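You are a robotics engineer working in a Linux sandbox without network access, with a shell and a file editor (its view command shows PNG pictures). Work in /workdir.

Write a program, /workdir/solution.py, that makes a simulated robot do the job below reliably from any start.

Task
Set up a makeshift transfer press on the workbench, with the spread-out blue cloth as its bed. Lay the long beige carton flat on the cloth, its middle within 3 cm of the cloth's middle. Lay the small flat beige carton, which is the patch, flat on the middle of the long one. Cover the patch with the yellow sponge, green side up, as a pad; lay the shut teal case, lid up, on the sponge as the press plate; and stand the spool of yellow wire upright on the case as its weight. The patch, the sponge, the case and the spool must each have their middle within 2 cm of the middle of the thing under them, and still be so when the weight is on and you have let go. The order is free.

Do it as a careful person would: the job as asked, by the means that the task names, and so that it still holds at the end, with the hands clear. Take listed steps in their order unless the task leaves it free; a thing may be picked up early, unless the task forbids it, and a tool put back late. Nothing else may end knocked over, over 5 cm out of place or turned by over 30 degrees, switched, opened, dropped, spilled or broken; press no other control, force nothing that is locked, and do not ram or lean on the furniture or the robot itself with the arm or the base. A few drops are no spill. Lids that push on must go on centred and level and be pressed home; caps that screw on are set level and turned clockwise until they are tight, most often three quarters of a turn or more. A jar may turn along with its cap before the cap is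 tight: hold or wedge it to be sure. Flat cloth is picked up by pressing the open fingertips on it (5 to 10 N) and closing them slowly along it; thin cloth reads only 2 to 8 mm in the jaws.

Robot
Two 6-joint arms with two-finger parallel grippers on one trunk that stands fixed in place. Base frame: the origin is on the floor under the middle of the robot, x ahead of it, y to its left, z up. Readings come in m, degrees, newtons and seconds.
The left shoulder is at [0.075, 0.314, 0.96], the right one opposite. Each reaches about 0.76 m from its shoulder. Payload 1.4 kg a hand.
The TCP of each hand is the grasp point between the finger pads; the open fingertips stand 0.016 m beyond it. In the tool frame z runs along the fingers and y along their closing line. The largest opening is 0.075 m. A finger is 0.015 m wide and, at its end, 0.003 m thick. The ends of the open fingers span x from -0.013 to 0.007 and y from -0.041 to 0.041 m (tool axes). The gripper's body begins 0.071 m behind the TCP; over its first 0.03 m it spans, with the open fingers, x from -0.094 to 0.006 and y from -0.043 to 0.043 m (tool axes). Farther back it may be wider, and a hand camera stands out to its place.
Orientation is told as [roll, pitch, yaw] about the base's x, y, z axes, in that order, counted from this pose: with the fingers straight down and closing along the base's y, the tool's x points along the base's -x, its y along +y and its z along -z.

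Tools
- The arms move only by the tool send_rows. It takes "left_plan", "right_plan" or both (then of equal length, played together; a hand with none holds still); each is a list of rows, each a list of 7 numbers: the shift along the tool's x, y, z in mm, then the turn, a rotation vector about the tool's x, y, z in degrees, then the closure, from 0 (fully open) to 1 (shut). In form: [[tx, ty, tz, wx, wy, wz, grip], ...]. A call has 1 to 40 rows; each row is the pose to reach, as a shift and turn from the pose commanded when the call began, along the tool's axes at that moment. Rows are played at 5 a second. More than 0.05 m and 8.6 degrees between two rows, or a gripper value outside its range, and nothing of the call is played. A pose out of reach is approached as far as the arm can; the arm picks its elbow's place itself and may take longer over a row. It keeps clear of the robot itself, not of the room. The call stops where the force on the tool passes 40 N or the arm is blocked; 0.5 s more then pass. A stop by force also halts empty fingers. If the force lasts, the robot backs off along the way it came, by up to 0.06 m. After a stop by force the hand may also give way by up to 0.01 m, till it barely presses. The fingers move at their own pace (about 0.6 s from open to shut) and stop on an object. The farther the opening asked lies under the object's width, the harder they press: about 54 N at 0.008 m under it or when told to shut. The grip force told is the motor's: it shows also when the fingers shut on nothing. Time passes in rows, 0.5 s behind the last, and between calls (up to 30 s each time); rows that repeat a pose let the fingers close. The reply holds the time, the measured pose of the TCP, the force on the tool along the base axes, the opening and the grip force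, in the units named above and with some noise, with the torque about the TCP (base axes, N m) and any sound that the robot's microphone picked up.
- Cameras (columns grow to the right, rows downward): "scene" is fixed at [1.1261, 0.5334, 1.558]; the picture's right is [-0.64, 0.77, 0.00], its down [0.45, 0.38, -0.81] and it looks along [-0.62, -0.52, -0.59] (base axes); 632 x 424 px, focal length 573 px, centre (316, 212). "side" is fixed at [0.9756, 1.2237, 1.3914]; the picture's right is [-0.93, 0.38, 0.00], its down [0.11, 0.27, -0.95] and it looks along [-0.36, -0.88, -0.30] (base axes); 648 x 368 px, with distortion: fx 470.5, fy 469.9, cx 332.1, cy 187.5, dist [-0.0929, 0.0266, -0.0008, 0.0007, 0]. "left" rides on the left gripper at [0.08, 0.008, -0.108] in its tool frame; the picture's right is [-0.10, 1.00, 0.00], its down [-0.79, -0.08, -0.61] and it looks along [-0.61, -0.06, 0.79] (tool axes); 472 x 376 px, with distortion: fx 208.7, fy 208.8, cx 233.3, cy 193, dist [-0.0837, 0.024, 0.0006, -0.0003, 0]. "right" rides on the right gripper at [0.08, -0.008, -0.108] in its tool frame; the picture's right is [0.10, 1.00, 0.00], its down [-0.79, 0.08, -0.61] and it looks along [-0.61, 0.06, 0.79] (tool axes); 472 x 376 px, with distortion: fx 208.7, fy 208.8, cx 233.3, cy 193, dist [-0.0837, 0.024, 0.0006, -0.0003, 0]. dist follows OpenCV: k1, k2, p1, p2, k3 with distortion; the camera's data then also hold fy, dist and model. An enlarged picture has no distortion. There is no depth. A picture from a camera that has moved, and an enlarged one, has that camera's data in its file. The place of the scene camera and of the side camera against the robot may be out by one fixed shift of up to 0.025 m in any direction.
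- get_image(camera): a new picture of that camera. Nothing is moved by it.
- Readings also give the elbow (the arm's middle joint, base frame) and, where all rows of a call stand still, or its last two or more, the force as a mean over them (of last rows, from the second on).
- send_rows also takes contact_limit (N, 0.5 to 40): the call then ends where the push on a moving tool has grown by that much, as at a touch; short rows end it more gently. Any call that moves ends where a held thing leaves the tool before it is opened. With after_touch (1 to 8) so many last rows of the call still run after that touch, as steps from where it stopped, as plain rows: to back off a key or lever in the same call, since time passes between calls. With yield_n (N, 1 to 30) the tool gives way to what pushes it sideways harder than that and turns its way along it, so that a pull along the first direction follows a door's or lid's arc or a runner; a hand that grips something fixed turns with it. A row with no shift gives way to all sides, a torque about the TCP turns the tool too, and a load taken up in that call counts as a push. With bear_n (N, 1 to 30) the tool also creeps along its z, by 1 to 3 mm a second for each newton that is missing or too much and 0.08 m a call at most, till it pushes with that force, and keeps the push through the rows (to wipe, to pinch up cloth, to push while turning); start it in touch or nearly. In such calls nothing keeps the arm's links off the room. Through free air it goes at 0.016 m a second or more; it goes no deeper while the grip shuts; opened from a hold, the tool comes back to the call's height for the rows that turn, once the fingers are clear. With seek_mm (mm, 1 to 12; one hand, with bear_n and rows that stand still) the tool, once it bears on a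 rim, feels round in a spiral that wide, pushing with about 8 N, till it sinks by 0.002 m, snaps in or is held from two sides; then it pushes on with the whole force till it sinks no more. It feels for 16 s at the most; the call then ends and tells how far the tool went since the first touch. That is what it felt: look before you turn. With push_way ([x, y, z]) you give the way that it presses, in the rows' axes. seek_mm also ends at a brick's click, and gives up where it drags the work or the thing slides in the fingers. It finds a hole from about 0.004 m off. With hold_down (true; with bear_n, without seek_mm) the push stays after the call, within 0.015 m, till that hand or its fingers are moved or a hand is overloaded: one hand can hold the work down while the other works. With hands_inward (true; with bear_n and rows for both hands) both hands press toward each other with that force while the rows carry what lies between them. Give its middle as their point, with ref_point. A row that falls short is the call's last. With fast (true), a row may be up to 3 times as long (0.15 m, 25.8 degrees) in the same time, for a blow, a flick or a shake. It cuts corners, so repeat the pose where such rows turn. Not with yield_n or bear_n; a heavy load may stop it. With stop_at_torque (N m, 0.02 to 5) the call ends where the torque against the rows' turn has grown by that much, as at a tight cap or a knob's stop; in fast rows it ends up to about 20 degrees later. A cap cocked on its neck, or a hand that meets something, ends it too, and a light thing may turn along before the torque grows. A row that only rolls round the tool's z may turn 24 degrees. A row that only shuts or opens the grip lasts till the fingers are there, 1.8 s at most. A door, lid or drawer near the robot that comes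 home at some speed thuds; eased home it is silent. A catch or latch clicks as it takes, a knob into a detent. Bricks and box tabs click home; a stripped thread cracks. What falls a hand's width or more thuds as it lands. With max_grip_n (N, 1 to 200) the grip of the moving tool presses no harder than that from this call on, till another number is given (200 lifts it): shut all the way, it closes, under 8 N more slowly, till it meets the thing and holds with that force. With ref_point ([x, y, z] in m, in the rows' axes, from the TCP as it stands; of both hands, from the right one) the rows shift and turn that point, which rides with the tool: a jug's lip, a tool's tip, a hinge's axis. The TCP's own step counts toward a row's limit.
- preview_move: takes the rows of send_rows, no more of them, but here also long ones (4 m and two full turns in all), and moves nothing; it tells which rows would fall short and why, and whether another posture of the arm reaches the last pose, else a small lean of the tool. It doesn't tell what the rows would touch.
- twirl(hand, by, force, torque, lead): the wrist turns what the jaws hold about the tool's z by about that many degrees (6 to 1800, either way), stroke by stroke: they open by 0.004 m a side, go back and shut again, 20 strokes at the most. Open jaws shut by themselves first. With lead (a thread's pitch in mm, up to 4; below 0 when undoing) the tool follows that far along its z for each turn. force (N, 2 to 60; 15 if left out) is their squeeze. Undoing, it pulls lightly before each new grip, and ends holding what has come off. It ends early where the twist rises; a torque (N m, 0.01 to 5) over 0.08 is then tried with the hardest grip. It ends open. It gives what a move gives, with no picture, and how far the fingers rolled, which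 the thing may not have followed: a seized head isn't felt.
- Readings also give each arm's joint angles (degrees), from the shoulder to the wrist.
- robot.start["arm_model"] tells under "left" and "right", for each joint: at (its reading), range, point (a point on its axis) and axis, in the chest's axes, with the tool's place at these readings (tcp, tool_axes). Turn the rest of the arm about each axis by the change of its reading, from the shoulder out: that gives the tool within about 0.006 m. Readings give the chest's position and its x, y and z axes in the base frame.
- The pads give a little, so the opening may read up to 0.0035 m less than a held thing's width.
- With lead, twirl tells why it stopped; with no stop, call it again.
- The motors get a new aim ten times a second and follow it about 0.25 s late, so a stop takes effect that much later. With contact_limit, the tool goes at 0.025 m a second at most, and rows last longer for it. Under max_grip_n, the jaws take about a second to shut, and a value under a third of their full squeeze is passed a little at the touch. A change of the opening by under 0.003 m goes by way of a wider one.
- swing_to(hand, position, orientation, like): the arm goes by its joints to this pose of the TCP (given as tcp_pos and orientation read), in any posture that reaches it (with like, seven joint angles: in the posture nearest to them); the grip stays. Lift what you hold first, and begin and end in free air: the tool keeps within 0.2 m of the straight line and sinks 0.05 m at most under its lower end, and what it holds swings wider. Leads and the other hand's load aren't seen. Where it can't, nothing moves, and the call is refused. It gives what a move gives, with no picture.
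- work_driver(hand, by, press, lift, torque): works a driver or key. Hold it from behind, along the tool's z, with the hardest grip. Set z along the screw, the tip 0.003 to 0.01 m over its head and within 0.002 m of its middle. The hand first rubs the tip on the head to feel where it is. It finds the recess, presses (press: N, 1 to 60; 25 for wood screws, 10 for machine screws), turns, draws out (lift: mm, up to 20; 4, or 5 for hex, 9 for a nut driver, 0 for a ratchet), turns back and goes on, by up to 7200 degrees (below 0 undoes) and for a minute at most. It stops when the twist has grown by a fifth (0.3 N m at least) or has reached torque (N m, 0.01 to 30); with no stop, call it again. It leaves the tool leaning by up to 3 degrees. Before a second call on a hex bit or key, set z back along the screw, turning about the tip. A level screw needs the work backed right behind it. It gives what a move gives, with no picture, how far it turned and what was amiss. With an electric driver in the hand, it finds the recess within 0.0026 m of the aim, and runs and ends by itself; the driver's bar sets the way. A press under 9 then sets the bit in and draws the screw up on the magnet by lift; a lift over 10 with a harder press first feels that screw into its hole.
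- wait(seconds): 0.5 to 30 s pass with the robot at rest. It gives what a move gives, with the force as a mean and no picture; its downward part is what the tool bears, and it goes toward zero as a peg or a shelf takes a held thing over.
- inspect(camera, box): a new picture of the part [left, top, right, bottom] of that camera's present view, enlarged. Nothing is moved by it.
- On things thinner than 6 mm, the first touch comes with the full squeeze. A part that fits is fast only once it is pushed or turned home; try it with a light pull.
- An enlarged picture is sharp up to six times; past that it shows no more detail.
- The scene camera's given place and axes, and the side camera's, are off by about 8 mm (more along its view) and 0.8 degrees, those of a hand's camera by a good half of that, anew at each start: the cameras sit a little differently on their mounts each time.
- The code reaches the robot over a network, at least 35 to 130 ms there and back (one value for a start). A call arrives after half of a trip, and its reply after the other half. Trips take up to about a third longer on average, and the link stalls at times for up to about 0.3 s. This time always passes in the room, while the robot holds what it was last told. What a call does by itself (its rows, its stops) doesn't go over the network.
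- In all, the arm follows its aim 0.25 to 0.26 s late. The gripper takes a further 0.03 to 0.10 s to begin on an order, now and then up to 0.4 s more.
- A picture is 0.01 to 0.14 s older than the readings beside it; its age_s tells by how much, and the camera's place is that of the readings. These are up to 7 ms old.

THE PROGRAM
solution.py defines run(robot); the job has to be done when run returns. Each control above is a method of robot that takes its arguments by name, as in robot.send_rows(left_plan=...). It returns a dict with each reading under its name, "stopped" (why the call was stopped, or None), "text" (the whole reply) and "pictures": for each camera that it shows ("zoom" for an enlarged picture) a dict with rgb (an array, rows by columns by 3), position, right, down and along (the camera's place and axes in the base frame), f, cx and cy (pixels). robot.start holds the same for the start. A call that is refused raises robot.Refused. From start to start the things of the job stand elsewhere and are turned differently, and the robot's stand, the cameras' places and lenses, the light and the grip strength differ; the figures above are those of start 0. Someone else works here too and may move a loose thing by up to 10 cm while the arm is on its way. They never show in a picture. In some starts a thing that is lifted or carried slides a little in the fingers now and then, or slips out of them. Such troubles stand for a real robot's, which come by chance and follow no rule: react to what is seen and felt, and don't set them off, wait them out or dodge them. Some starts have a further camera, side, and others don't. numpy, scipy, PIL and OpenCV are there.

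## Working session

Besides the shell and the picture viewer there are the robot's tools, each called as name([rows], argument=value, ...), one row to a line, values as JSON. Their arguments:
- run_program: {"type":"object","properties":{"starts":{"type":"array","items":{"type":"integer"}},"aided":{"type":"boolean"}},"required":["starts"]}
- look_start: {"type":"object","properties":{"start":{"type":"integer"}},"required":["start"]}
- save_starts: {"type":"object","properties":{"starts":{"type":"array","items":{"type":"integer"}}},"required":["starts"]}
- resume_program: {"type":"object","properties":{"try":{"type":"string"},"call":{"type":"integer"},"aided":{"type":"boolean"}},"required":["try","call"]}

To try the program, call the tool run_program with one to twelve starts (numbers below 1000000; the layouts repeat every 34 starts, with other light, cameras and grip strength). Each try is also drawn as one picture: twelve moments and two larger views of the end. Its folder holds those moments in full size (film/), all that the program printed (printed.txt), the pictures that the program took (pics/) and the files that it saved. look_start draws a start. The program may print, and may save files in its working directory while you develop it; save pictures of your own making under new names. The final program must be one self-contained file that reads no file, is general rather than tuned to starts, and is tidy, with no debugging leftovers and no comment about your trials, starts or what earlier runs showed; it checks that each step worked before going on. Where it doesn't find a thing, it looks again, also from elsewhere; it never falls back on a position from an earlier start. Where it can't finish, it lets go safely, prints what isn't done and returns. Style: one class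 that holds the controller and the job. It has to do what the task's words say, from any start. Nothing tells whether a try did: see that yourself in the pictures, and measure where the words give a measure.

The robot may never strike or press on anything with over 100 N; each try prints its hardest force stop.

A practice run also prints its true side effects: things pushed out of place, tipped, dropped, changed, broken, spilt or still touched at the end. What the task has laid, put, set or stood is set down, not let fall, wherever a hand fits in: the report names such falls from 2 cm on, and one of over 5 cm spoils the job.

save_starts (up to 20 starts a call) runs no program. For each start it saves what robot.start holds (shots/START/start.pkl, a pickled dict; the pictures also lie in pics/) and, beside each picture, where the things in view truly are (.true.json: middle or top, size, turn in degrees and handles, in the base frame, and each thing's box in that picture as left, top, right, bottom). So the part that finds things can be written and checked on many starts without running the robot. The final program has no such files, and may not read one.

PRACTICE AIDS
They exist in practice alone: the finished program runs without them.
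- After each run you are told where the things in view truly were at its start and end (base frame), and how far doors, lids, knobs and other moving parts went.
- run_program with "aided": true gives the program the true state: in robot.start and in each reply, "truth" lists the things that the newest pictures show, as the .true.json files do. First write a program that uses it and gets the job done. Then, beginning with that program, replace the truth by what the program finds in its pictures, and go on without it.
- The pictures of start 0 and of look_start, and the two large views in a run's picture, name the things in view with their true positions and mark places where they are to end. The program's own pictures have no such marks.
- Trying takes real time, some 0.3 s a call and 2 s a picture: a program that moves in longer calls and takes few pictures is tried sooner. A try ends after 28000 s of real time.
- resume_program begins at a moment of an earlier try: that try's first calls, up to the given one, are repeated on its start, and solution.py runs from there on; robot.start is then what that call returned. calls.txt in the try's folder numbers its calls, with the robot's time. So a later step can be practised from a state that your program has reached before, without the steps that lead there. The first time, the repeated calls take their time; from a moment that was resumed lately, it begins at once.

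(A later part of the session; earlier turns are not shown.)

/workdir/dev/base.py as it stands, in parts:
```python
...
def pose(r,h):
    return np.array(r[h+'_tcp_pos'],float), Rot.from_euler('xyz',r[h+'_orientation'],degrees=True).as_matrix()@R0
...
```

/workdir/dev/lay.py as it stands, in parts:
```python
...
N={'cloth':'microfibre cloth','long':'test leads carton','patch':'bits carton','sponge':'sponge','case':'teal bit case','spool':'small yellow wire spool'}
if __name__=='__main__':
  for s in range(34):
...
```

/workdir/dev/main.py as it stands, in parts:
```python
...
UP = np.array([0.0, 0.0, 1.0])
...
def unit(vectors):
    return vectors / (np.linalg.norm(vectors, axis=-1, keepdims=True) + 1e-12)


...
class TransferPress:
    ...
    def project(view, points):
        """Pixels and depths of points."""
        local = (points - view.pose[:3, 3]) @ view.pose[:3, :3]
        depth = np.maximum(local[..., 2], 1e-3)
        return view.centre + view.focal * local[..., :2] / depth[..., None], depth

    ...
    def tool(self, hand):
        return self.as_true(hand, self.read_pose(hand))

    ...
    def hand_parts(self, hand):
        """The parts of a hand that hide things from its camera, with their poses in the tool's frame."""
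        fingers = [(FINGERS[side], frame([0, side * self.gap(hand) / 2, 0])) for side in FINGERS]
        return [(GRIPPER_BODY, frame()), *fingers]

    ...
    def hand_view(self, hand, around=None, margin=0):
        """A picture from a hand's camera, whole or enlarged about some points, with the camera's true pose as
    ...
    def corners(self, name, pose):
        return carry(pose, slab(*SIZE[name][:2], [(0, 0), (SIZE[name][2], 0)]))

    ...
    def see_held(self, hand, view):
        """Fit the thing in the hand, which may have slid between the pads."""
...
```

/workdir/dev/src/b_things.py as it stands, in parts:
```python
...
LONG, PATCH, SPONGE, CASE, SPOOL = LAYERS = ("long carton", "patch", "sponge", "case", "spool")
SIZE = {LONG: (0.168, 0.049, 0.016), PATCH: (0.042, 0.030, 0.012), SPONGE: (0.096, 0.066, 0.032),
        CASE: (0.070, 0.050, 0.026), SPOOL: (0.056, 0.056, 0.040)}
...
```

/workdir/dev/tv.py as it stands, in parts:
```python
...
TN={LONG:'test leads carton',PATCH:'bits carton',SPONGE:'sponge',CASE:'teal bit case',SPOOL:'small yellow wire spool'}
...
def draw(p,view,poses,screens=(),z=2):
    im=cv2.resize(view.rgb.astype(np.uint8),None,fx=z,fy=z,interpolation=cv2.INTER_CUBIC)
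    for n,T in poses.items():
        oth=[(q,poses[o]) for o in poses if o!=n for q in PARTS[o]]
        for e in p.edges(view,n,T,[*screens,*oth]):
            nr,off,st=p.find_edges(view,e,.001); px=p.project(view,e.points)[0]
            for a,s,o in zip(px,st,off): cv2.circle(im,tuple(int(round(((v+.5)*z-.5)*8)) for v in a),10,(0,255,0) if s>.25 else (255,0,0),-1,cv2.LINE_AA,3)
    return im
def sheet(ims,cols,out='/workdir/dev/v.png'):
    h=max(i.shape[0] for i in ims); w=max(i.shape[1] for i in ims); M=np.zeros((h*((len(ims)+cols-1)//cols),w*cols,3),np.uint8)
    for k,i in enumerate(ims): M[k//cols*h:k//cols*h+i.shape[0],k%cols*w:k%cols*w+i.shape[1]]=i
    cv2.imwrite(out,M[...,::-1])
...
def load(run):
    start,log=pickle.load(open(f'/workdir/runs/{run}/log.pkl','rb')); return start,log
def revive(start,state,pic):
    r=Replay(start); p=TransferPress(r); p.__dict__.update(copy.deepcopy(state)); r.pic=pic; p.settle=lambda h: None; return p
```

```bash
cd /workdir/dev; cat src/g_job.py; cat hooks.py
```

```text
    # ------------------------------------------------------------------ handling things

    def goal_of(self, name):
        """Where the middle of a layer's underside belongs.  All that the patch bears goes over its middle."""
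        below = [layer for layer in self.pile if LAYERS.index(layer) < LAYERS.index(name)]
        if not below:
            return np.r_[self.middle, CLOTH_TOP]
        return np.r_[self.places[below[:2][-1]][:2, 3], self.places[below[-1]][2, 3] + SIZE[below[-1]][2]]

    def free_spot(self, hand):
        """A place on the cloth, clear of the pile and of other things, where the hand can set its load down."""
        name, held = self.held[hand]
        radius = np.hypot(*SIZE[name][:2]) / 2
        spots = np.r_[self.middle, CLOTH_TOP] + lattice(0.18, 0.18, 0, step=0.02)
        spots = spots[self.depth(self.cloth, spots) > 0.6 * radius + 0.008]
        gaps = [self.distance(frame(spots), np.array([[0, 0, 0, radius]]), *entry) for entry in self.places.items()]
        off_middle = np.linalg.norm(spots[:, :2] - self.middle, axis=1)
        gap = np.min([np.full(len(spots), 0.05) if name == LONG else off_middle - 0.06 - radius, *gaps], 0)
        costs = 4 * ramp(gap, 0.05, 0) + 500 * np.maximum(-gap, 0) + 5 * off_middle
        costs += [min(self.settings(hand, name, held[None], spot, self.places)[1][0], 30) for spot in spots]
        return spots[costs.argmin()]

    def approach(self, name, goal, plan):
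        """Bring the hand over a thing, looking twice on the way down.  Gives the plan as it then stands."""
        hand = plan.hand
        if hand not in self.mount_errors:
            self.calibrate(hand)
        self.set_grip(hand, float(plan.sliding), 10)
        doubt = 0.028 if hand in self.anchored else 0.056
        self.travel(hand, self.off_wall(hand, self.stand_off(hand, plan.pose, 0.08), 0.8 * doubt))
        for doubt in (doubt, 0.012):
            if not self.look(hand, list(self.pile) if name in self.pile else [name], doubt):
                self.misses[name] += 1
                self.anchored.discard(hand)
                if name not in self.pile:
                    del self.places[name]
                raise Setback(f"the {name} is not where it was")
            plan = self.plan(name, goal, [hand], plan.sliding, plan.pose)
            if plan is None or plan.blockers:
                raise Setback(f"the {name} lies otherwise than thought")
            if doubt > 0.012:
                above = self.places[name][2, 3] + SIZE[name][2] + 0.03 - plan.pose[2, 3]
                self.glide(hand, self.stand_off(hand, plan.pose, above), 0.004)
        return plan

    def pick(self, name, goal, plan):
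        """Take a thing and lift it."""
        hand, pose = plan.hand, self.approach(name, goal, plan).pose
        extent = abs(pose[:3, 1] @ self.places[name][:3, :3]) @ SIZE[name]
        self.set_grip(hand, max(0.0, round(1 - (extent + 0.025) / OPENING, 1)))  # no wider than it takes
        self.glide(hand, pose, 0.0025, step=0.006)
        lying = np.linalg.inv(self.tool(hand)) @ self.places[name]
        held = self.clamped(name, lying)
        self.set_grip(hand, 1.0, GRASPS[name][4])
        width, askew = np.linalg.norm(held[1, :2] * SIZE[name][:2]), np.linalg.norm(held[1, :2] - lying[1, :2])
        if not 0.72 * width < self.gap(hand) < width + 0.005 + 0.015 * askew:
            self.misses[name] += 1
            self.fumbles.append(pose)
            raise Setback(f"the fingers did not get a good hold of the {name}")
        self.held[hand], self.misses[name] = (name, held), 0
        del self.places[name]
        if name in self.pile:
            self.pile.remove(name)
        self.rise(hand, 0.035)

    def slide(self, name, plan):
        """Press the shut fingers lightly on a thing and draw it along; harder, if it has not followed before."""
        start = self.places[name][:3, 3]
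        stuck = sum(np.linalg.norm(start - earlier) < 0.012 for earlier in self.strokes)
        if stuck > 3:
            raise Impasse(f"the {name} cannot be brought within reach")
        plan = self.approach(name, None, plan)
        self.glide(plan.hand, self.within_reach(plan.hand, nudge(plan.pose, 0.003 * UP)), 0.0025, step=0.006)
        rows = np.arange(29)
        shares, presses = np.interp(rows, (4, 24), (0, 1)), np.interp(rows, (0, 4, 24, 28), (0, 1, 1, 0))
        self.strokes.append(start)
        self.follow(plan.hand, nudge(plan.pose, shares[:, None] * plan.stroke), SLIDING_PRESS * 1.4 ** stuck * presses)
        self.places[name] = nudge(self.places[name], plan.stroke)
        self.rise(plan.hand, 0.05)
        self.park(plan.hand)
        self.set_grip(plan.hand, 0.0)

    def put(self, hand, stacking):
        """Set the held thing down, on the pile or else aside on the cloth, and look at how it lies."""
        name = self.held[hand][0]
        under = list(self.pile) if stacking else []
        spot = None if stacking else self.free_spot(hand)

        def over(height):
            goal = self.goal_of(name) if stacking else spot
            poses, cost = self.settings(hand, name, self.held[hand][1][None], goal, self.places)
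            if stacking and np.isinf(cost[0]):
                raise Setback(f"the {name} cannot be set on the pile as it is held")
            return self.within_reach(hand, nudge(poses[0], height * UP))

        pose = over(0.035)
        if under:
            beside = pose[:3, 1] * np.sign(pose[:3, 1] @ (self.tool(hand) - pose)[:3, 3])
            back = 0.75 * (pose[2, 3] - BENCH) * ramp(-pose[2, 2], 0.8, 0.5)  # to have all of the pile in sight
            pose = nudge(pose, 0.075 * beside - back * pose[:3, 2] * [1, 1, 0])
        self.travel(hand, self.within_reach(hand, pose))
        if not self.look(hand, under, 0.028 if hand in self.anchored else 0.056) and under:
            self.anchored.discard(hand)
            raise Setback("the pile is not as it was")
        if under:
            self.travel(hand, over(0.03))
        for _ in range(3):
            self.glide(hand, over(0.014), 0.004, step=0.008)
            self.look(hand, under, 0.012)
            if np.linalg.norm((over(0.014) - self.tool(hand))[:3, 3]) < 0.009:
                break
        self.glide(hand, over(0.008), 0.002, step=0.004)
        # Pressed on the patch, the squeezed sponge would shoot it away.
        self.glide(hand, over(0.004 if name == SPONGE else -0.002), step=0.004)
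        place = self.tool(hand) @ self.held.pop(hand)[1]
        self.places[name] = frame([*place[:2, 3], (self.goal_of(name) if stacking else spot)[2]],
                                  turn("z", heading(place[:3, 0])))
        if stacking:
            self.pile.append(name)
            self.placings[name] += 1
        self.set_grip(hand, 0.0)
        self.glide(hand, self.stand_off(hand, self.tool(hand), 0.06))
        self.look(hand, under + [name], 0.009)

    def move(self, name, stacking, waiting=()):
        """Put a thing on the pile, or aside; or first do what has to be done for that."""
        goal = self.goal_of(name) if stacking else None
        plan = self.plan(name, goal) or self.plan(name, None, sliding=True)
        if plan is None:
            raise Impasse(f"the {name} is out of reach")
        blockers = [other for other in plan.blockers if other not in waiting]
        if blockers:
            self.move(blockers[0], False, (*waiting, name))
        elif plan.sliding:
            self.slide(name, plan)
        else:
            self.pick(name, goal, plan)
            self.put(plan.hand, stacking)

    # ------------------------------------------------------------------ the job

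    def sound_layers(self):
        """How many layers of the pile, from below, lie flat, centred and in their order.  The top one is held
        to a closer measure, which keeps the pile in balance, as long as trying again may help."""
        middle = self.middle
        for count, name in enumerate(self.pile):
            place, allowed = self.places[name], 0.027 if name == LONG else 0.017
            if name == self.pile[-1] and self.placings[name] < 3:
                middle, allowed = self.goal_of(name)[:2], 0.018 if name == LONG else 0.008
            if name != LAYERS[count] or np.linalg.norm(place[:2, 3] - middle) > allowed or place[2, 2] < 0.99:
                return count
            middle = place[:2, 3]
        return len(self.pile)

    def advance(self):
        """Look at how things stand and do the next step.  Tells whether the press is complete."""
        for hand in HANDS:
            self.park(hand)
        self.survey()
        if self.cloth is None or len(self.places) < len(LAYERS):
            self.look_around()
        if self.cloth is None:
            raise Impasse("the cloth was not found")
        sound = self.sound_layers()
        if sound == len(LAYERS):
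            return True
        name = LAYERS[sound]
        if self.pile[sound:] not in ([], [name]):
            self.move(self.pile[-1], False)
            return False
        if name not in self.places:
            raise Impasse(f"the {name} was not found")
        bed = np.array([[0, 0, 0, 0.09 if name == LONG else 0]])
        on_bed = [other for other, place in self.places.items() if other != name and other not in self.pile
                  and self.distance(frame(self.goal_of(LONG)), bed, other, place) < 0]
        self.move(on_bed[0] if on_bed else name, stacking=not on_bed)
        return False

    def free_hand(self, hand):
        """Set aside what the hand still holds, or open it and lift it off the work."""
        if hand not in self.aims:
            self.wake(hand)
        if hand in self.held:
            self.rise(hand, 0.02)
            self.put(hand, False)
        elif self.grips[hand] or self.clearance(hand, self.tool(hand)) < 0.02:
            self.set_grip(hand, 0.0)
            self.rise(hand, 0.06)

    def wake(self, hand):
        """Draw the hand clear of the trunk, then lift and tilt it so that its camera sees the bench."""
        self.take_aim(hand)
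        start = self.tool(hand)
        radius = np.linalg.norm(start[:2, 3] - ARM_BASE[hand][:2])
        if radius < 0.23:
            start = nudge(start, (radius - 0.27) * self.inward(hand, start))
            self.glide(hand, start)
        lifted = frame([*start[:2, 3], max(start[2, 3], 1.02)], turn("y", -30) @ FINGERS_DOWN)
        self.glide(hand, self.off_wall(hand, lifted, 0.06), step=0.025)

    def let_go(self, hand):
        """Lower a load that could not be set aside onto whatever is under it, and open the hand."""
        if hand in self.held:
            self.glide(hand, nudge(self.tool(hand), -self.clearance(hand, self.tool(hand)) * UP), step=0.006)
            del self.held[hand]
            self.free_hand(hand)

    def build(self):
        """Go on step by step until the press stands."""
        setbacks = Counter()
        self.find_wall(self.wholes["scene"])
        for _ in range(40):
            try:
                for hand in HANDS:
                    self.free_hand(hand)
                if self.advance():
                    return
            except (Setback, self.robot.Refused) as setback:
                print(f"Looking again: {setback}")
                setbacks[str(setback)] += 1
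                if setbacks[str(setback)] > 5:
                    raise Impasse(f"time and again {setback}") from setback
        raise Impasse("it took too many steps")

    def work(self):
        try:
            self.build()
            print("The press is set up.")
        except Impasse as impasse:
            for step, hand in product((self.free_hand, self.let_go, self.park), HANDS):
                with suppress(Setback, self.robot.Refused):
                    step(hand)
            print(f"Not done, since {impasse}. Not in place: {', '.join(LAYERS[self.sound_layers():])}.")


def run(robot):
    TransferPress(robot).work()


# ======================= dev hooks =======================
import pickle, copy, time, traceback
np.set_printoptions(precision=1, suppress=True, linewidth=220)
_V = open("verbose.txt", "w"); _LOG = []; _N = [0]; _T0 = time.time()
def _v(*a): print(f"[{_N[0]}]", *a, file=_V, flush=True)
_TN = {LONG: 'test leads carton', PATCH: 'bits carton', SPONGE: 'sponge', CASE: 'teal bit case', SPOOL: 'small yellow wire spool'}
class _Spy:
    def __init__(s, robot): s._r = robot; s.start = robot.start; s.Refused = robot.Refused; s.truth = {}; s.pic = None
    def __getattr__(s, n):
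        def call(**k):
            _N[0] += 1
            r = getattr(s._r, n)(**k)
            if r.get('pictures'):
                s.pic = r['pictures']
                for t in r.get('truth') or []: s.truth[t['name']] = t
            if r.get('stopped') or 'short' in r.get('text', '') or 'sound' in r.get('text', ''):
                _v('   !!', n, r.get('stopped'), [l for l in r['text'].split('\n') if not l.startswith(('left_', 'right_', 'chest'))])
            return r
        return call
def _state(p): return copy.deepcopy({k: v for k, v in p.__dict__.items() if k not in ('robot', 'wholes', 'readings')} | {'readings': {k: v for k, v in p.readings.items() if k not in ('pictures', 'truth', 'arm_model')}})
def _ps(T): return f"{T[:3,3]*1000} y{heading(T[:3,0]):.0f} t{np.degrees(np.arccos(np.clip(abs(T[2,2]),0,1))):.1f}"
def _tr(p, n):
    t = p.robot.truth.get(_TN[n]); return '' if t is None else f"TRUE {np.array(t['centre'])*1000} y{t.get('yaw',0)+90:.0f} t{t.get('tilt')}"
def _wrap(name, after, before=None):
    f = getattr(TransferPress, name, None)
    if f is None: return
    def g(p, *a, **k):
        b = before(p, *a, **k) if before else None
        try: r = f(p, *a, **k)
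        except Exception as e: _v(name, 'RAISED', repr(e)); raise
        if after: after(p, r, b, *a, **k)
        return r
    setattr(TransferPress, name, g)
def _err(p, h): return f"err {p.errors[h][0]*1000} {Rotation.from_matrix(p.errors[h][1]).as_rotvec(degrees=True)}"
_F = {}
def _fit(p, r, b, *a, **k): _F.update({n: round(float(x), 2) for n, x in r[1].items()})
_wrap('fit', _fit)
def _look(p, r, b, h, names, *a, **k):
    _LOG.append(('look', _N[0], b, (h, names, *a), p.robot.pic, copy.deepcopy(p.robot.truth), _state(p)))
    _v('look', h, r, _err(p, h), {n: _F.get(n) for n in names}); _F2 = dict(_F); _F.clear()
    for n in names:
        if n in p.places: _v('      ', n, _ps(p.places[n]), _tr(p, n))
    if h in p.held: n, T = p.held[h]; _v('       held', n, _F2.get(n), T[:3, 3] * 1000, _ps(p.tool(h) @ T), _tr(p, n))
_wrap('look', _look, lambda p, *a, **k: _state(p))
def _survey(p, r, b, *a, **k):
    _LOG.append(('survey', _N[0], b, a, p.robot.pic, copy.deepcopy(p.robot.truth), _state(p)))
    _v('survey', None if p.middle is None else p.middle * 1000, p.robot.truth.get('microfibre cloth', {}).get('centre'), p.pile)
    for n in p.places: _v('      ', n, _ps(p.places[n]), _tr(p, n))
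_wrap('survey', _survey, lambda p, *a, **k: _state(p))
def _mv(tag): return lambda p, r, b, h, goal, *a, **k: _v(tag, h, _ps(goal), 'miss', (p.tool(h) - goal)[:3, 3] * 1000, f'calls {_N[0]-b} slack {p.slack(h, goal)*1000:.0f} F', p.readings[h + '_contact_force'], 'gap', p.gap(h))
_wrap('glide', _mv('glide'), lambda *a, **k: _N[0]); _wrap('travel', _mv('travel'), lambda *a, **k: _N[0])
_wrap('set_grip', lambda p, r, b, h, *a, **k: _v('grip', h, a, p.gap(h), p.readings[h + '_grip_force']))
_wrap('calibrate', lambda p, r, b, h: (_v('calib', h, p.mount_errors[h] * 1000, p.casts), _LOG.append(('calib', _N[0], None, (h,), p.robot.pic, None, _state(p)))))
for _n in ('pick', 'put', 'slide', 'look_around', 'move'):
    _wrap(_n, None, lambda p, *a, _n=_n, **k: _v('==', _n, [x for x in a if isinstance(x, (str, bool))], 'clock', p.readings['clock'], f'real {time.time()-_T0:.0f}'))
def run(robot):
    try: TransferPress(_Spy(robot)).work()
    except Exception: traceback.print_exc(file=_V); print(traceback.format_exc()[-400:])
    finally: pickle.dump((robot.start, _LOG), open('log.pkl', 'wb')); _v(f'real {time.time()-_T0:.0f}')
```

```bash
cd /workdir/dev; cat tv.py th.py t18.py show.py vb.sh ed.py; ls /workdir; ls /workdir/tries 2>/dev/null | tail -15
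```

```text
import pickle,sys,glob,time,copy,numpy as np
np.set_printoptions(precision=2,suppress=True,linewidth=200)
from main import *
TN={LONG:'test leads carton',PATCH:'bits carton',SPONGE:'sponge',CASE:'teal bit case',SPOOL:'small yellow wire spool'}
def true_poses(truth):
    T={t['name']:t for t in truth}; B={}
    for k,n in TN.items():
        if n not in T: continue
        t=T[n]; c=np.array(t['centre'],float)
        if k==SPONGE:
            C=np.array(t['corners']); e=max((C[1]-C[0],C[2]-C[1]),key=lambda e:np.hypot(*e[:2])); yaw=heading(e); c[2]-=.016
        else: yaw=t['yaw']+90; c[2]=t['foot_top_z'][0]
        B[k]=frame(c,turn('z',yaw))
    return B
def draw(p,view,poses,screens=(),z=2):
    im=cv2.resize(view.rgb.astype(np.uint8),None,fx=z,fy=z,interpolation=cv2.INTER_CUBIC)
    for n,T in poses.items():
        oth=[(q,poses[o]) for o in poses if o!=n for q in PARTS[o]]
        for e in p.edges(view,n,T,[*screens,*oth]):
            nr,off,st=p.find_edges(view,e,.001); px=p.project(view,e.points)[0]
            for a,s,o in zip(px,st,off): cv2.circle(im,tuple(int(round(((v+.5)*z-.5)*8)) for v in a),10,(0,255,0) if s>.25 else (255,0,0),-1,cv2.LINE_AA,3)
    return im
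def sheet(ims,cols,out='/workdir/dev/v.png'):
    h=max(i.shape[0] for i in ims); w=max(i.shape[1] for i in ims); M=np.zeros((h*((len(ims)+cols-1)//cols),w*cols,3),np.uint8)
    for k,i in enumerate(ims): M[k//cols*h:k//cols*h+i.shape[0],k%cols*w:k%cols*w+i.shape[1]]=i
    cv2.imwrite(out,M[...,::-1])
class Replay:
    class Refused(Exception): pass
    def __init__(s,start): s.start=start; s.pic=None
    def get_image(s,**k): return {'pictures':s.pic}
    def inspect(s,camera,box):
        if 'zoom' in s.pic: return {'pictures':s.pic}
        q=dict(s.pic[camera]); z=q['rgb'].shape[1]/(box[2]-box[0]); q['rgb']=cv2.resize(q['rgb'][box[1]:box[3],box[0]:box[2]],None,fx=z,fy=z,interpolation=cv2.INTER_CUBIC)
        q['f']*=z; q['cx']=(q['cx']-box[0])*z; q['cy']=(q['cy']-box[1])*z; return {'pictures':{'zoom':q}}
def load(run):
    start,log=pickle.load(open(f'/workdir/runs/{run}/log.pkl','rb')); return start,log
def revive(start,state,pic):
    r=Replay(start); p=TransferPress(r); p.__dict__.update(copy.deepcopy(state)); r.pic=pic; p.settle=lambda h: None; return p
# replay held fits: score of each guess, and error against truth along the held direction
from tv import *
np.set_printoptions(precision=1)
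_f=TransferPress.fit; R=[]
def f(p,view,poses,*a,**k):
    r=_f(p,view,poses,*a,**k)
    if np.allclose(view.pose,view.mount,atol=1e-4):
        n=list(poses)[0]; R.append((poses[n][:3,3]*1000,r[0][n][:3,3]*1000,round(float(r[1][n]),2),round(float(p.match(view,r[0],a[3])[0]),2)))
    return r
TransferPress.fit=f
for run in sorted(sum((glob.glob('/workdir/runs/'+a+'*') for a in sys.argv[1:]),[])):
    start,log=pickle.load(open(run+'/log.pkl','rb'))
    for kind,n,b,args,pic,truth,a in log:
        if kind!='look' or not truth or not b['held']: continue
        p=revive(start,b,pic); h,names=args[:2]; R.clear(); name=b['held'][h][0]
        view=p.hand_view(h,p.corners(name,p.tool(h)@p.held[h][1]),20); p.see_held(h,view)
        q=revive(start,a,pic); e=None
        if names:
            c=lambda k: np.array(truth[TN[k]]['centre'])
            e=((q.tool(h)@p.held[h][1])[:2,3]-q.places[names[0]][:2,3]-(c(name)-c(names[0]))[:2])*1000
        d=np.linalg.norm(p.held[h][1]-b['held'][h][1])*1000
        if (e is not None and np.linalg.norm(e)>5) or d>5 or max(r[2]+r[3] for r in R)<1.1: print(run[-11:],n,name[:5],'err',e,f'moved {d:.0f}',' | '.join(f'{r[0]}->{r[1]} f{r[2]} m{r[3]}' for r in R))
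from tv import *
np.set_printoptions(precision=1)
start,log=load(sys.argv[1]); ims=[]
for kind,n,b,args,pic,truth,a in log:
    if str(n) in sys.argv[2:]:
        p=revive(start,b,pic); h=args[0]; v=p.hand_view(h,np.zeros((1,3)),0); v.pose=v.mount; name,held=p.held[h]; scr=p.hand_parts(h)
        print(n,'prior',held[:3,3]*1000,'gap',p.gap(h),'mount err',p.mount_errors[h]*1000); ims.append(draw(p,v,{name:held},scr,z=2))
        shifts = lattice(0.028, 0, 0.028); un=4*np.linalg.norm(shifts,axis=1); k=np.argmax(p.match(v,{name:held},scr,shifts)-un)
        for g in (held,nudge(held,shifts[k])):
            moved,found=p.fit(v,{name:g},{name:[.004,.001,.004,0,0,0]},[0]*6,UP,scr)
            print('   ',g[:3,3]*1000,'->',moved[name][:3,3]*1000,found,p.match(v,moved,scr)); ims.append(draw(p,v,moved,scr,z=2))
ims=[i[250:650,300:800] for i in ims]
sheet(ims,3)
# show.py run call... : overlays as logged
from tv import *
start,log=load(sys.argv[1]); ims=[]
for kind,n,b,args,pic,truth,a in log:
    if str(n) not in sys.argv[2:]: continue
    p=revive(start,a,pic)
    if kind=='survey':
        v=p.view_of('scene',list(pic.values())[0]); v.pose=p.scene_pose if p.scene_pose is not None else v.pose; im=draw(p,v,p.places,z=1)
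    else:
        h=args[0]; v=p.hand_view(h,np.zeros((1,3)),0); poses={k:p.places[k] for k in (args[1] if kind=='look' else []) if k in p.places}
        if h in p.held: poses[p.held[h][0]]=p.tool(h)@p.held[h][1]
        im=draw(p,v,poses,p.screens(LAYERS,h),z=1)
    cv2.putText(im,str(n),(4,16),0,.5,(255,255,0)); ims.append(im)
sheet(ims,min(3,len(ims)))
#!/bin/bash
# vb.sh run from to [grep -v pattern]
awk -F'[][]' -v a=$2 -v b=$3 '$2>=a && $2<=b' /workdir/runs/$1/verbose.txt | grep -v "${4:-^NONE}" | sed 's/  */ /g; s/long carton/long/g; s/calls [0-9]* //' | cut -c1-${W:-170}
def sub(f,a,b):
    f='/workdir/dev/'+f; s=open(f).read(); assert s.count(a)==1,(f,s.count(a),a); open(f,'w').write(s.replace(a,b))
def swap(f,name,new):
    """replace a method by new text"""
    import re
    f='/workdir/dev/'+f; s=open(f).read(); m=re.search(r'(    @staticmethod\n)?    def '+name+r'\(.*?(?=\n    @staticmethod|\n    def |\n    # ---|\n\ndef |\Z)',s,re.S); assert m,name
    open(f,'w').write(s[:m.start()]+new.strip('\n')+'\n'+s[m.end():])
A,B,C,D,E,F,G=['src/'+n+'.py' for n in 'a_geom b_things c_vision d_plan e_move f_look g_job'.split()]
__pycache__
dev
pics
runs
shots
solution.py
start0
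```

```bash
cd /workdir/dev; cp -r src src_old5; python t18.py 043_start1073 124 152; ls /workdir/runs | sed 's/_.*//' | uniq -c | tr '\n' ' '; nproc; free -g | head -2
```

```text
124 prior [10.4  0.  18.4] gap 0.0495 mount err [-1.2  0.5  6.1]
    [10.4  0.  18.4] -> [11.1 -0.5 18.3] {'case': np.float64(0.6163428484327983)} [0.6]
    [ 6.4  0.  22.4] -> [ 2.5  1.2 27.6] {'case': np.float64(0.790215642391335)} [0.9]
152 prior [10.7 -0.  18.4] gap 0.0496 mount err [-1.2  0.5  6.1]
    [10.7 -0.  18.4] -> [ 8.6 -0.7 18.6] {'case': np.float64(0.7109827683938549)} [0.6]
    [ 6.7  0.  26.4] -> [ 1.1  1.7 34.6] {'case': np.float64(0.7941841270342465)} [0.9]
      1 003       1 004       1 005       2 006       2 007       2 008       2 009       3 010       1 011       1 012       1 013       3 014       3 015       1 016       3 017      12 018       1 019       1 020       1 021       1 022       1 023       1 024       1 025       1 026       1 027      10 028       6 029      12 030       1 031      12 032      12 033       1 034       3 035      12 036      12 037      12 043 2
               total        used        free      shared  buff/cache   available
Mem:               3           0           3           0           0           3
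```

View /workdir/dev/v.png

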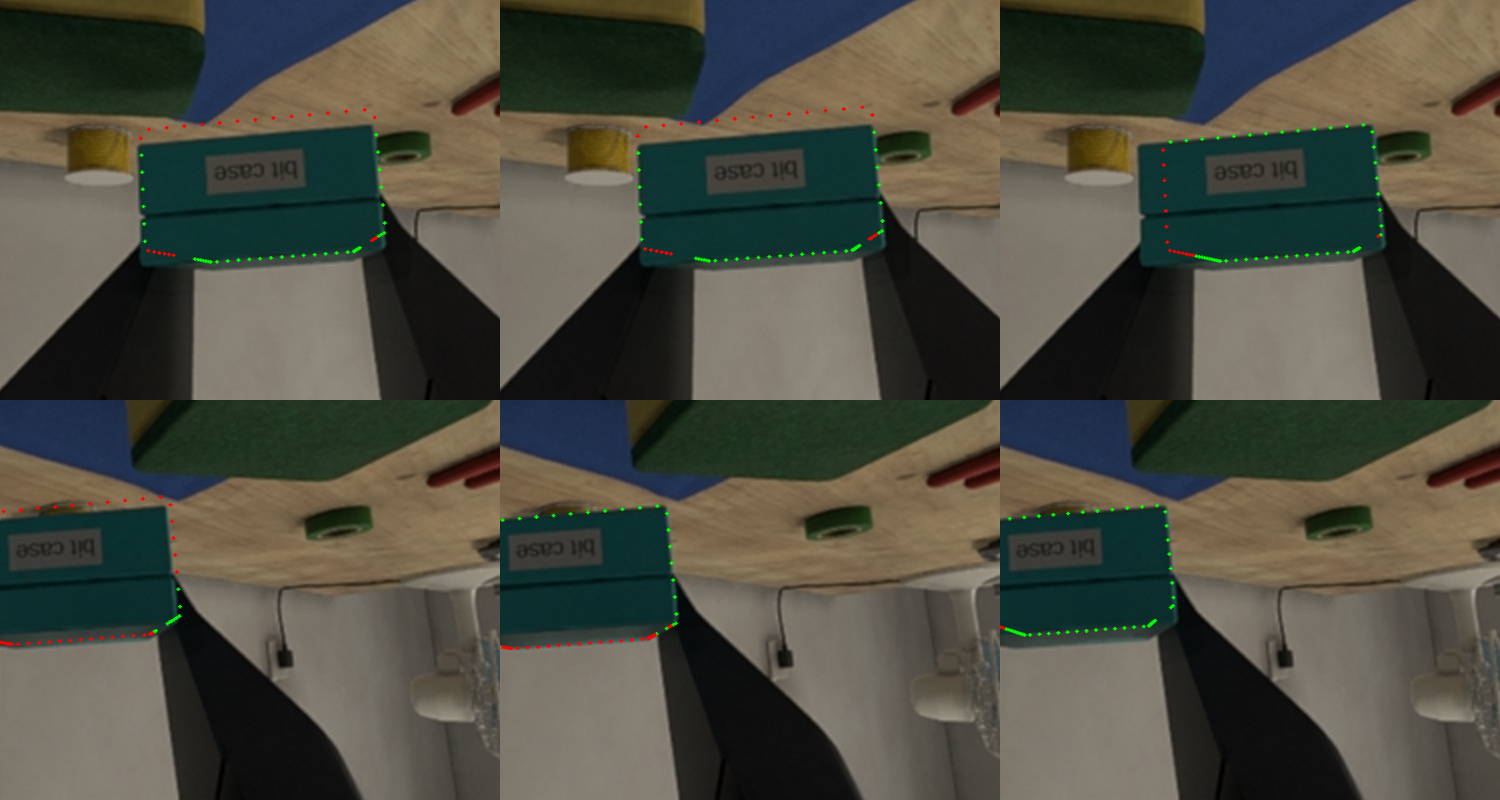

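```bash
cd /workdir/dev; du -sh /workdir/runs; cat > mkheld.py <<'E'
from tv import *
out=[]
for run in sorted(sum((glob.glob('/workdir/runs/'+a+'*') for a in sys.argv[1:]),[])):
    start,log=pickle.load(open(run+'/log.pkl','rb'))
    st={k:v for k,v in start.items() if k!='truth'}; st['pictures']={k:v for k,v in st['pictures'].items() if k!='side'}
    L=[(n,b,args,pic,truth,a) for kind,n,b,args,pic,truth,a in log if kind=='look' and truth and b['held']]
    pickle.dump((st,L),open('/workdir/dev/held/'+run.split('/')[-1]+'.pkl','wb'))
E
mkdir -p held; python mkheld.py 032 033 036 037 043; du -sh held
cat > t19.py <<'E'
from tv import *
np.set_printoptions(precision=1)
first=True; N=0
for f in sorted(glob.glob('held/*.pkl')):
    st,L=pickle.load(open(f,'rb'))
    for n,b,args,pic,truth,a in L:
        h,names=args[:2]; name,held=a['held'][h]; t=truth[TN[name]]; N+=1
        if first and name==CASE: print(t, truth.get('bit case lid')); first=False
        if (t.get('tilt') or 0)>6.5: print(f[5:-4],n,name,t.get('tilt'),names[-1:],held[:3,3]*1000)
print(N)
E
python t19.py
```

```text
5.1G	/workdir/runs
480M	held
032_start11 51 patch 7 ['long carton'] [10.7 -0.2 20.3]
032_start11 55 patch 7 ['long carton'] [10.  -0.3 20. ]
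{'name': 'teal bit case', 'centre': [0.531, -0.002, 1.01], 'size': [0.05, 0.07, 0.016], 'yaw': 48.0, 'tilt': 2, 'foot_top_z': [1.001, 1.018]} {'name': 'bit case lid', 'centre': [0.53, -0.001, 1.023], 'size': [0.05, 0.07, 0.01], 'yaw': 48.0, 'tilt': 2, 'foot_top_z': [1.017, 1.029]}
032_start24 33 long carton 7 [] [-13.   -0.5  32.8]
032_start6 130 case 8 ['sponge'] [28.7 -0.4 34.6]
032_start6 134 case 9 ['sponge'] [28.8 -0.4 35.2]
036_start220 152 case 13 ['sponge'] [13.4 -0.4 19.8]
036_start220 156 case 13 ['sponge'] [13.4 -0.7 19.8]
036_start234 177 case 7 ['sponge'] [ 8.6 -0.  27.3]
043_start1006 33 long carton 9 [] [-45.7  -0.   40.7]
043_start1018 119 case 8 ['sponge'] [13.8  0.3 29.8]
043_start1018 123 case 9 ['sponge'] [13.7  0.4 29.8]
043_start1024 140 case 14 ['sponge'] [18.7  0.5 28.2]
043_start1024 144 case 13 ['sponge'] [16.7  0.4 30.7]
043_start1024 310 patch 18 ['long carton'] [11.5 -0.2 18.2]
043_start1024 314 patch 17 [] [12.8  0.2 17.7]
043_start1039 59 patch 7 ['long carton'] [11.1 -0.1 19.2]
043_start1039 129 case 7 ['sponge'] [ 6.7  0.3 28.9]
716
```

```bash
cd /workdir/dev; cat > th2.py <<'E'
# th2.py [thing] : replay see_held on cached looks; errors against truth (forward, up), tilt
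from tv import *
import os
np.set_printoptions(precision=1)
HALF={LONG:.008,PATCH:.006,SPONGE:.016,CASE:.008,SPOOL:.02}
def cases(only=None,pick=None):
    for f in sorted(glob.glob('/workdir/dev/held/*.pkl')):
        tag=f.split('/')[-1][:-4].replace('start','')
        if pick and not any(k.startswith(tag+':') for k in pick): continue
        st,L=pickle.load(open(f,'rb')); p=None
        for n,b,args,pic,truth,a in L:
            h,names=args[:2]; name=b['held'][h][0]
            if only and name!=only or pick and f'{tag}:{n}' not in pick: continue
            if p is None: p=revive(st,b,pic)
            p.__dict__.update(copy.deepcopy(b)); p.robot.pic=pic
            yield f'{tag}:{n}',p,h,names,name,truth,a
def error(p,h,names,name,truth,a,held):
    keep=dict(p.__dict__); p.__dict__.update(a); tool=p.tool(h); T=tool@held; e=None
    if names and names[0] in p.places:
        c=lambda k: np.array(truth[TN[k]]['centre']); mid=lambda k,P: P[:3,3]+HALF[k]*P[:3,2]
        e=(mid(name,T)-mid(names[0],p.places[names[0]])-(c(name)-c(names[0])))*1000
        fw=unit(np.cross(tool[:3,1],UP)); fw*=np.sign(fw@tool[:3,2]+1e-9); e=np.array([e@fw,e@np.cross(UP,fw),e[2]])
    p.__dict__.update(keep)
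    return e,np.degrees(np.arccos(np.clip(T[2,2],0,1))),truth[TN[name]].get('tilt')
if __name__=='__main__':
    E={}
    for tag,p,h,names,name,truth,a in cases(*(sys.argv[1:2])):
        prior=p.held[h][1]
        if os.environ.get('LOGGED'): held=a['held'][h][1]; r=None
        else:
            view=p.hand_view(h,p.corners(name,p.tool(h)@prior),20)
            try: r=p.see_held(h,view)
            except Setback as s: r=str(s)
            held=p.held[h][1]
        e,tilt,tt=error(p,h,names,name,truth,a,held)
        if e is not None: E.setdefault(name,[]).append([*e,tilt-(tt or 0)])
        if e is not None and np.linalg.norm(e)>float(os.environ.get('T',6)) or abs(tilt-(tt or 0))>5 or isinstance(r,str): print(tag,name[:6],'err',e,f'tilt {tilt:.0f}/{tt} moved',(held-prior)[:3,3]*1000,r)
    for name,e in E.items(): print(name,len(e),'median',np.median(e,0),'rms',np.sqrt(np.mean(np.square(e),0)))
E
LOGGED=1 python th2.py
```

```text
032_11:51 patch err [-0.8  0.9 -1. ] tilt 1/7 moved [ 2.7 -0.2  1.5] None
032_11:55 patch err [ 2.   0.1 -1.5] tilt 1/7 moved [-0.7 -0.1 -0.3] None
032_17:60 patch err [ 7.   1.4 -1.7] tilt 1/0 moved [ 1.2  0.1 -0.9] None
032_23:57 patch err [ 7.4  0.5 -0.3] tilt 1/1 moved [-0.5  0.3 -2.7] None
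032_23:62 patch err [ 8.4 -0.7 -1.6] tilt 0/1 moved [ 1.1 -0.  -1.9] None
032_24:33 long c err None tilt 1/7 moved [-1.7  0.1 -2.5] None
032_31:91 sponge err [-8.8  0.5  2.9] tilt 2/None moved [ 1.4 -0.   1.8] None
032_31:121 case err [21.   3.  -4.9] tilt 1/1 moved [-8.8  2.4 14.6] None
032_31:125 case err [19.5  3.  -5.8] tilt 1/2 moved [-0.3  0.7  1.2] None
032_31:153 case err [ 6.2 -0.  -0.1] tilt 0/1 moved [ 0.6  0.  -0.5] None
032_31:177 spool err [-6.8  3.2  0.1] tilt 0/1 moved [-0.5  0.1 -0.2] None
032_50:57 patch err [ 6.8  0.4 -0.8] tilt 1/1 moved [ 0.4 -0.2  0.1] None
032_6:130 case err [-0.6  0.2 -3.3] tilt 1/8 moved [17.3 -0.4 15.9] None
032_6:134 case err [-0.8 -1.4 -3.9] tilt 0/9 moved [0.1 0.1 0.7] None
032_6:157 spool err [-14.5 -11.1   6.9] tilt 2/0 moved [1.  0.5 0.8] None
033_201:89 patch err [ 6.7 -0.9 -1.7] tilt 1/0 moved [-2.3  0.1  0.7] None
033_207:185 spool err [-8.9 -0.7  0.8] tilt 1/2 moved [-0.3  1.8 -1.1] None
033_212:103 sponge err [-8.4  0.6  0.3] tilt 1/None moved [2.4 0.2 2.2] None
033_212:156 spool err [-7.9 -0.8  2. ] tilt 1/0 moved [ 2.5  0.4 -1.4] None
036_220:38 long c err None tilt 1/6 moved [-1.1 -0.5 -3.1] None
036_220:152 case err [2.7 0.7 7.8] tilt 1/13 moved [ 1.9 -0.4  1.6] None
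036_220:156 case err [ 4.1 -1.7  5. ] tilt 3/13 moved [-0.  -0.3  0. ] None
036_222:48 long c err None tilt 1/6 moved [-2.8 -0.2 -0.5] None
036_226:147 sponge err [ 8.2 -4.2 -2. ] tilt 1/None moved [1.3 0.3 0.8] None
036_226:201 spool err [ 4.5 -5.6 -1.9] tilt 1/1 moved [1.7 0.3 3.3] None
036_234:177 case err [7.7 0.8 2. ] tilt 1/7 moved [-0.8 -0.   7.5] None
036_234:181 case err [10.9 -0.2  0.2] tilt 1/6 moved [-4.6 -0.3  4.8] None
036_235:89 sponge err [-7.4  1.2  0.6] tilt 1/None moved [0.8 0.1 0.9] None
036_235:142 spool err [-7.6  4.3 -0.5] tilt 0/0 moved [0.6 0.  1.4] None
037_215:142 spool err [ 5.8 -5.8 -1.1] tilt 1/1 moved [-1.7  0.2  4.1] None
037_221:67 patch err [19.1  0.9 -2.3] tilt 1/1 moved [-1.8  1.2  3.4] None
037_221:72 patch err [18.8 -0.2 -4.1] tilt 1/0 moved [-0.4  0.2  0.9] None
037_94:64 patch err [16.5 -1.6 -1.7] tilt 2/4 moved [-2.  -0.2  0.8] None
037_94:68 patch err [15.9 -2.3 -0.2] tilt 2/2 moved [-0.  -0.1 -0.1] None
043_1006:33 long c err None tilt 0/9 moved [0. 0. 0.] None
043_1018:119 case err [6.4 1.7 2.6] tilt 1/8 moved [ 3.3  0.3 10.3] None
043_1018:123 case err [4.5 1.1 2.9] tilt 1/9 moved [-0.1  0.1  0. ] None
043_1024:140 case err [-2.9  0.9  5.7] tilt 1/14 moved [9.7 0.5 8.6] None
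043_1024:144 case err [-2.3 -0.1  5.8] tilt 1/13 moved [-2.  -0.1  2.6] None
043_1024:310 patch err [ -2.7 -63.4  40.3] tilt 1/18 moved [ 1.6 -0.2  1.5] None
043_1024:314 patch err None tilt 1/17 moved [ 1.3  0.5 -0.5] None
043_1030:183 case err [-6.3 -0.4  2.6] tilt 2/2 moved [-0.3  0.1 -2.6] None
043_1030:188 case err [-7.6 -1.1 -0.1] tilt 0/0 moved [ 0.1  0.  -0.1] None
043_1039:59 patch err [-2.5  1.1  0.4] tilt 0/7 moved [ 1.5 -0.1  0.1] None
043_1039:129 case err [7.3 2.2 2.9] tilt 1/7 moved [-1.7  0.3 10.9] None
043_1039:133 case err [12.8  1.4  1.1] tilt 1/6 moved [-1.8  0.3  2.7] None
043_1071:76 patch err [17.5 -0.7 -3.3] tilt 1/0 moved [-1.3 -1.   0.3] None
043_1071:80 patch err [15.6 -2.7 -1.8] tilt 2/1 moved [-0.2 -0.2  0.5] None
043_1071:136 sponge err [-6.7  2.2  0. ] tilt 2/None moved [ 1.1  0.1 -0.1] None
043_1073:56 patch err [-3.3  0.1  0.3] tilt 0/6 moved [ 1.1 -0.4  0.6] None
043_1073:124 case err [ 8.7  1.3 -3.4] tilt 1/0 moved [-8.   1.2  9.2] None
043_1073:129 case err [12.7  0.7 -4.1] tilt 1/1 moved [0.1 0.1 0.5] None
043_1073:152 case err [20.5 -0.2 -5.5] tilt 0/1 moved [-9.6  1.7 16.2] None
043_1073:156 case err [21.3  0.2 -6.4] tilt 0/1 moved [-0.7  0.4  2.2] None
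patch 131 median [ 1.5  0.1 -0.7 -0.2] rms [4.5 5.6 3.8 2.3]
sponge 119 median [-1.5 -0.6 -0.8  0.7] rms [2.8 1.2 1.3 0.8]
case 130 median [ 0.2  0.3 -0.1 -0.4] rms [4.7 1.1 1.9 2.8]
spool 115 median [-0.7 -0.6 -1.  -0.4] rms [3.  1.9 1.6 0.7]
```

```bash
cd /workdir/dev; cat > t20.py <<'E'
# t20.py tag:call ... : held pictures with the overlay of see_held's outcome
from th2 import *
ims=[]
for tag,p,h,names,name,truth,a in cases(None,sys.argv[1:]):
    prior=p.held[h][1]; v=p.hand_view(h,p.corners(name,p.tool(h)@prior),20)
    try: p.see_held(h,v)
    except Setback as s: print(tag,s)
    held=p.held[h][1]; v.pose=v.mount; scr=p.hand_parts(h)
    im=draw(p,v,{} if os.environ.get('RAW') else {name:held},scr,z=2); px=p.project(v,p.corners(name,held))[0]*2; c=(px.min(0)+px.max(0))/2; r=max(np.ptp(px,axis=0).max()*.75,60)
    M=np.array([[180/r,0,180-c[0]*180/r],[0,180/r,130-c[1]*180/r]]); im=cv2.warpAffine(im,M,(360,260),flags=cv2.INTER_LINEAR); im=np.clip(im*1.4,0,255).astype(np.uint8)
    ray=unit(held[:3,3]+SIZE[name][2]*held[:3,2]-v.pose[:3,3])
    cv2.putText(im,f"{tag} t{truth[TN[name]].get('tilt')} g{-ray@held[:3,2]:.2f}",(4,16),0,.5,(255,255,0)); ims.append(im)
sheet(ims,4)
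E
python t20.py 032_6:130 036_220:152 036_234:177 043_1018:119 043_1024:140 043_1039:129 032_31:121 032_31:153 043_1030:183 043_1073:124 036_220:156 043_1039:133
```

```text
(no output)
```

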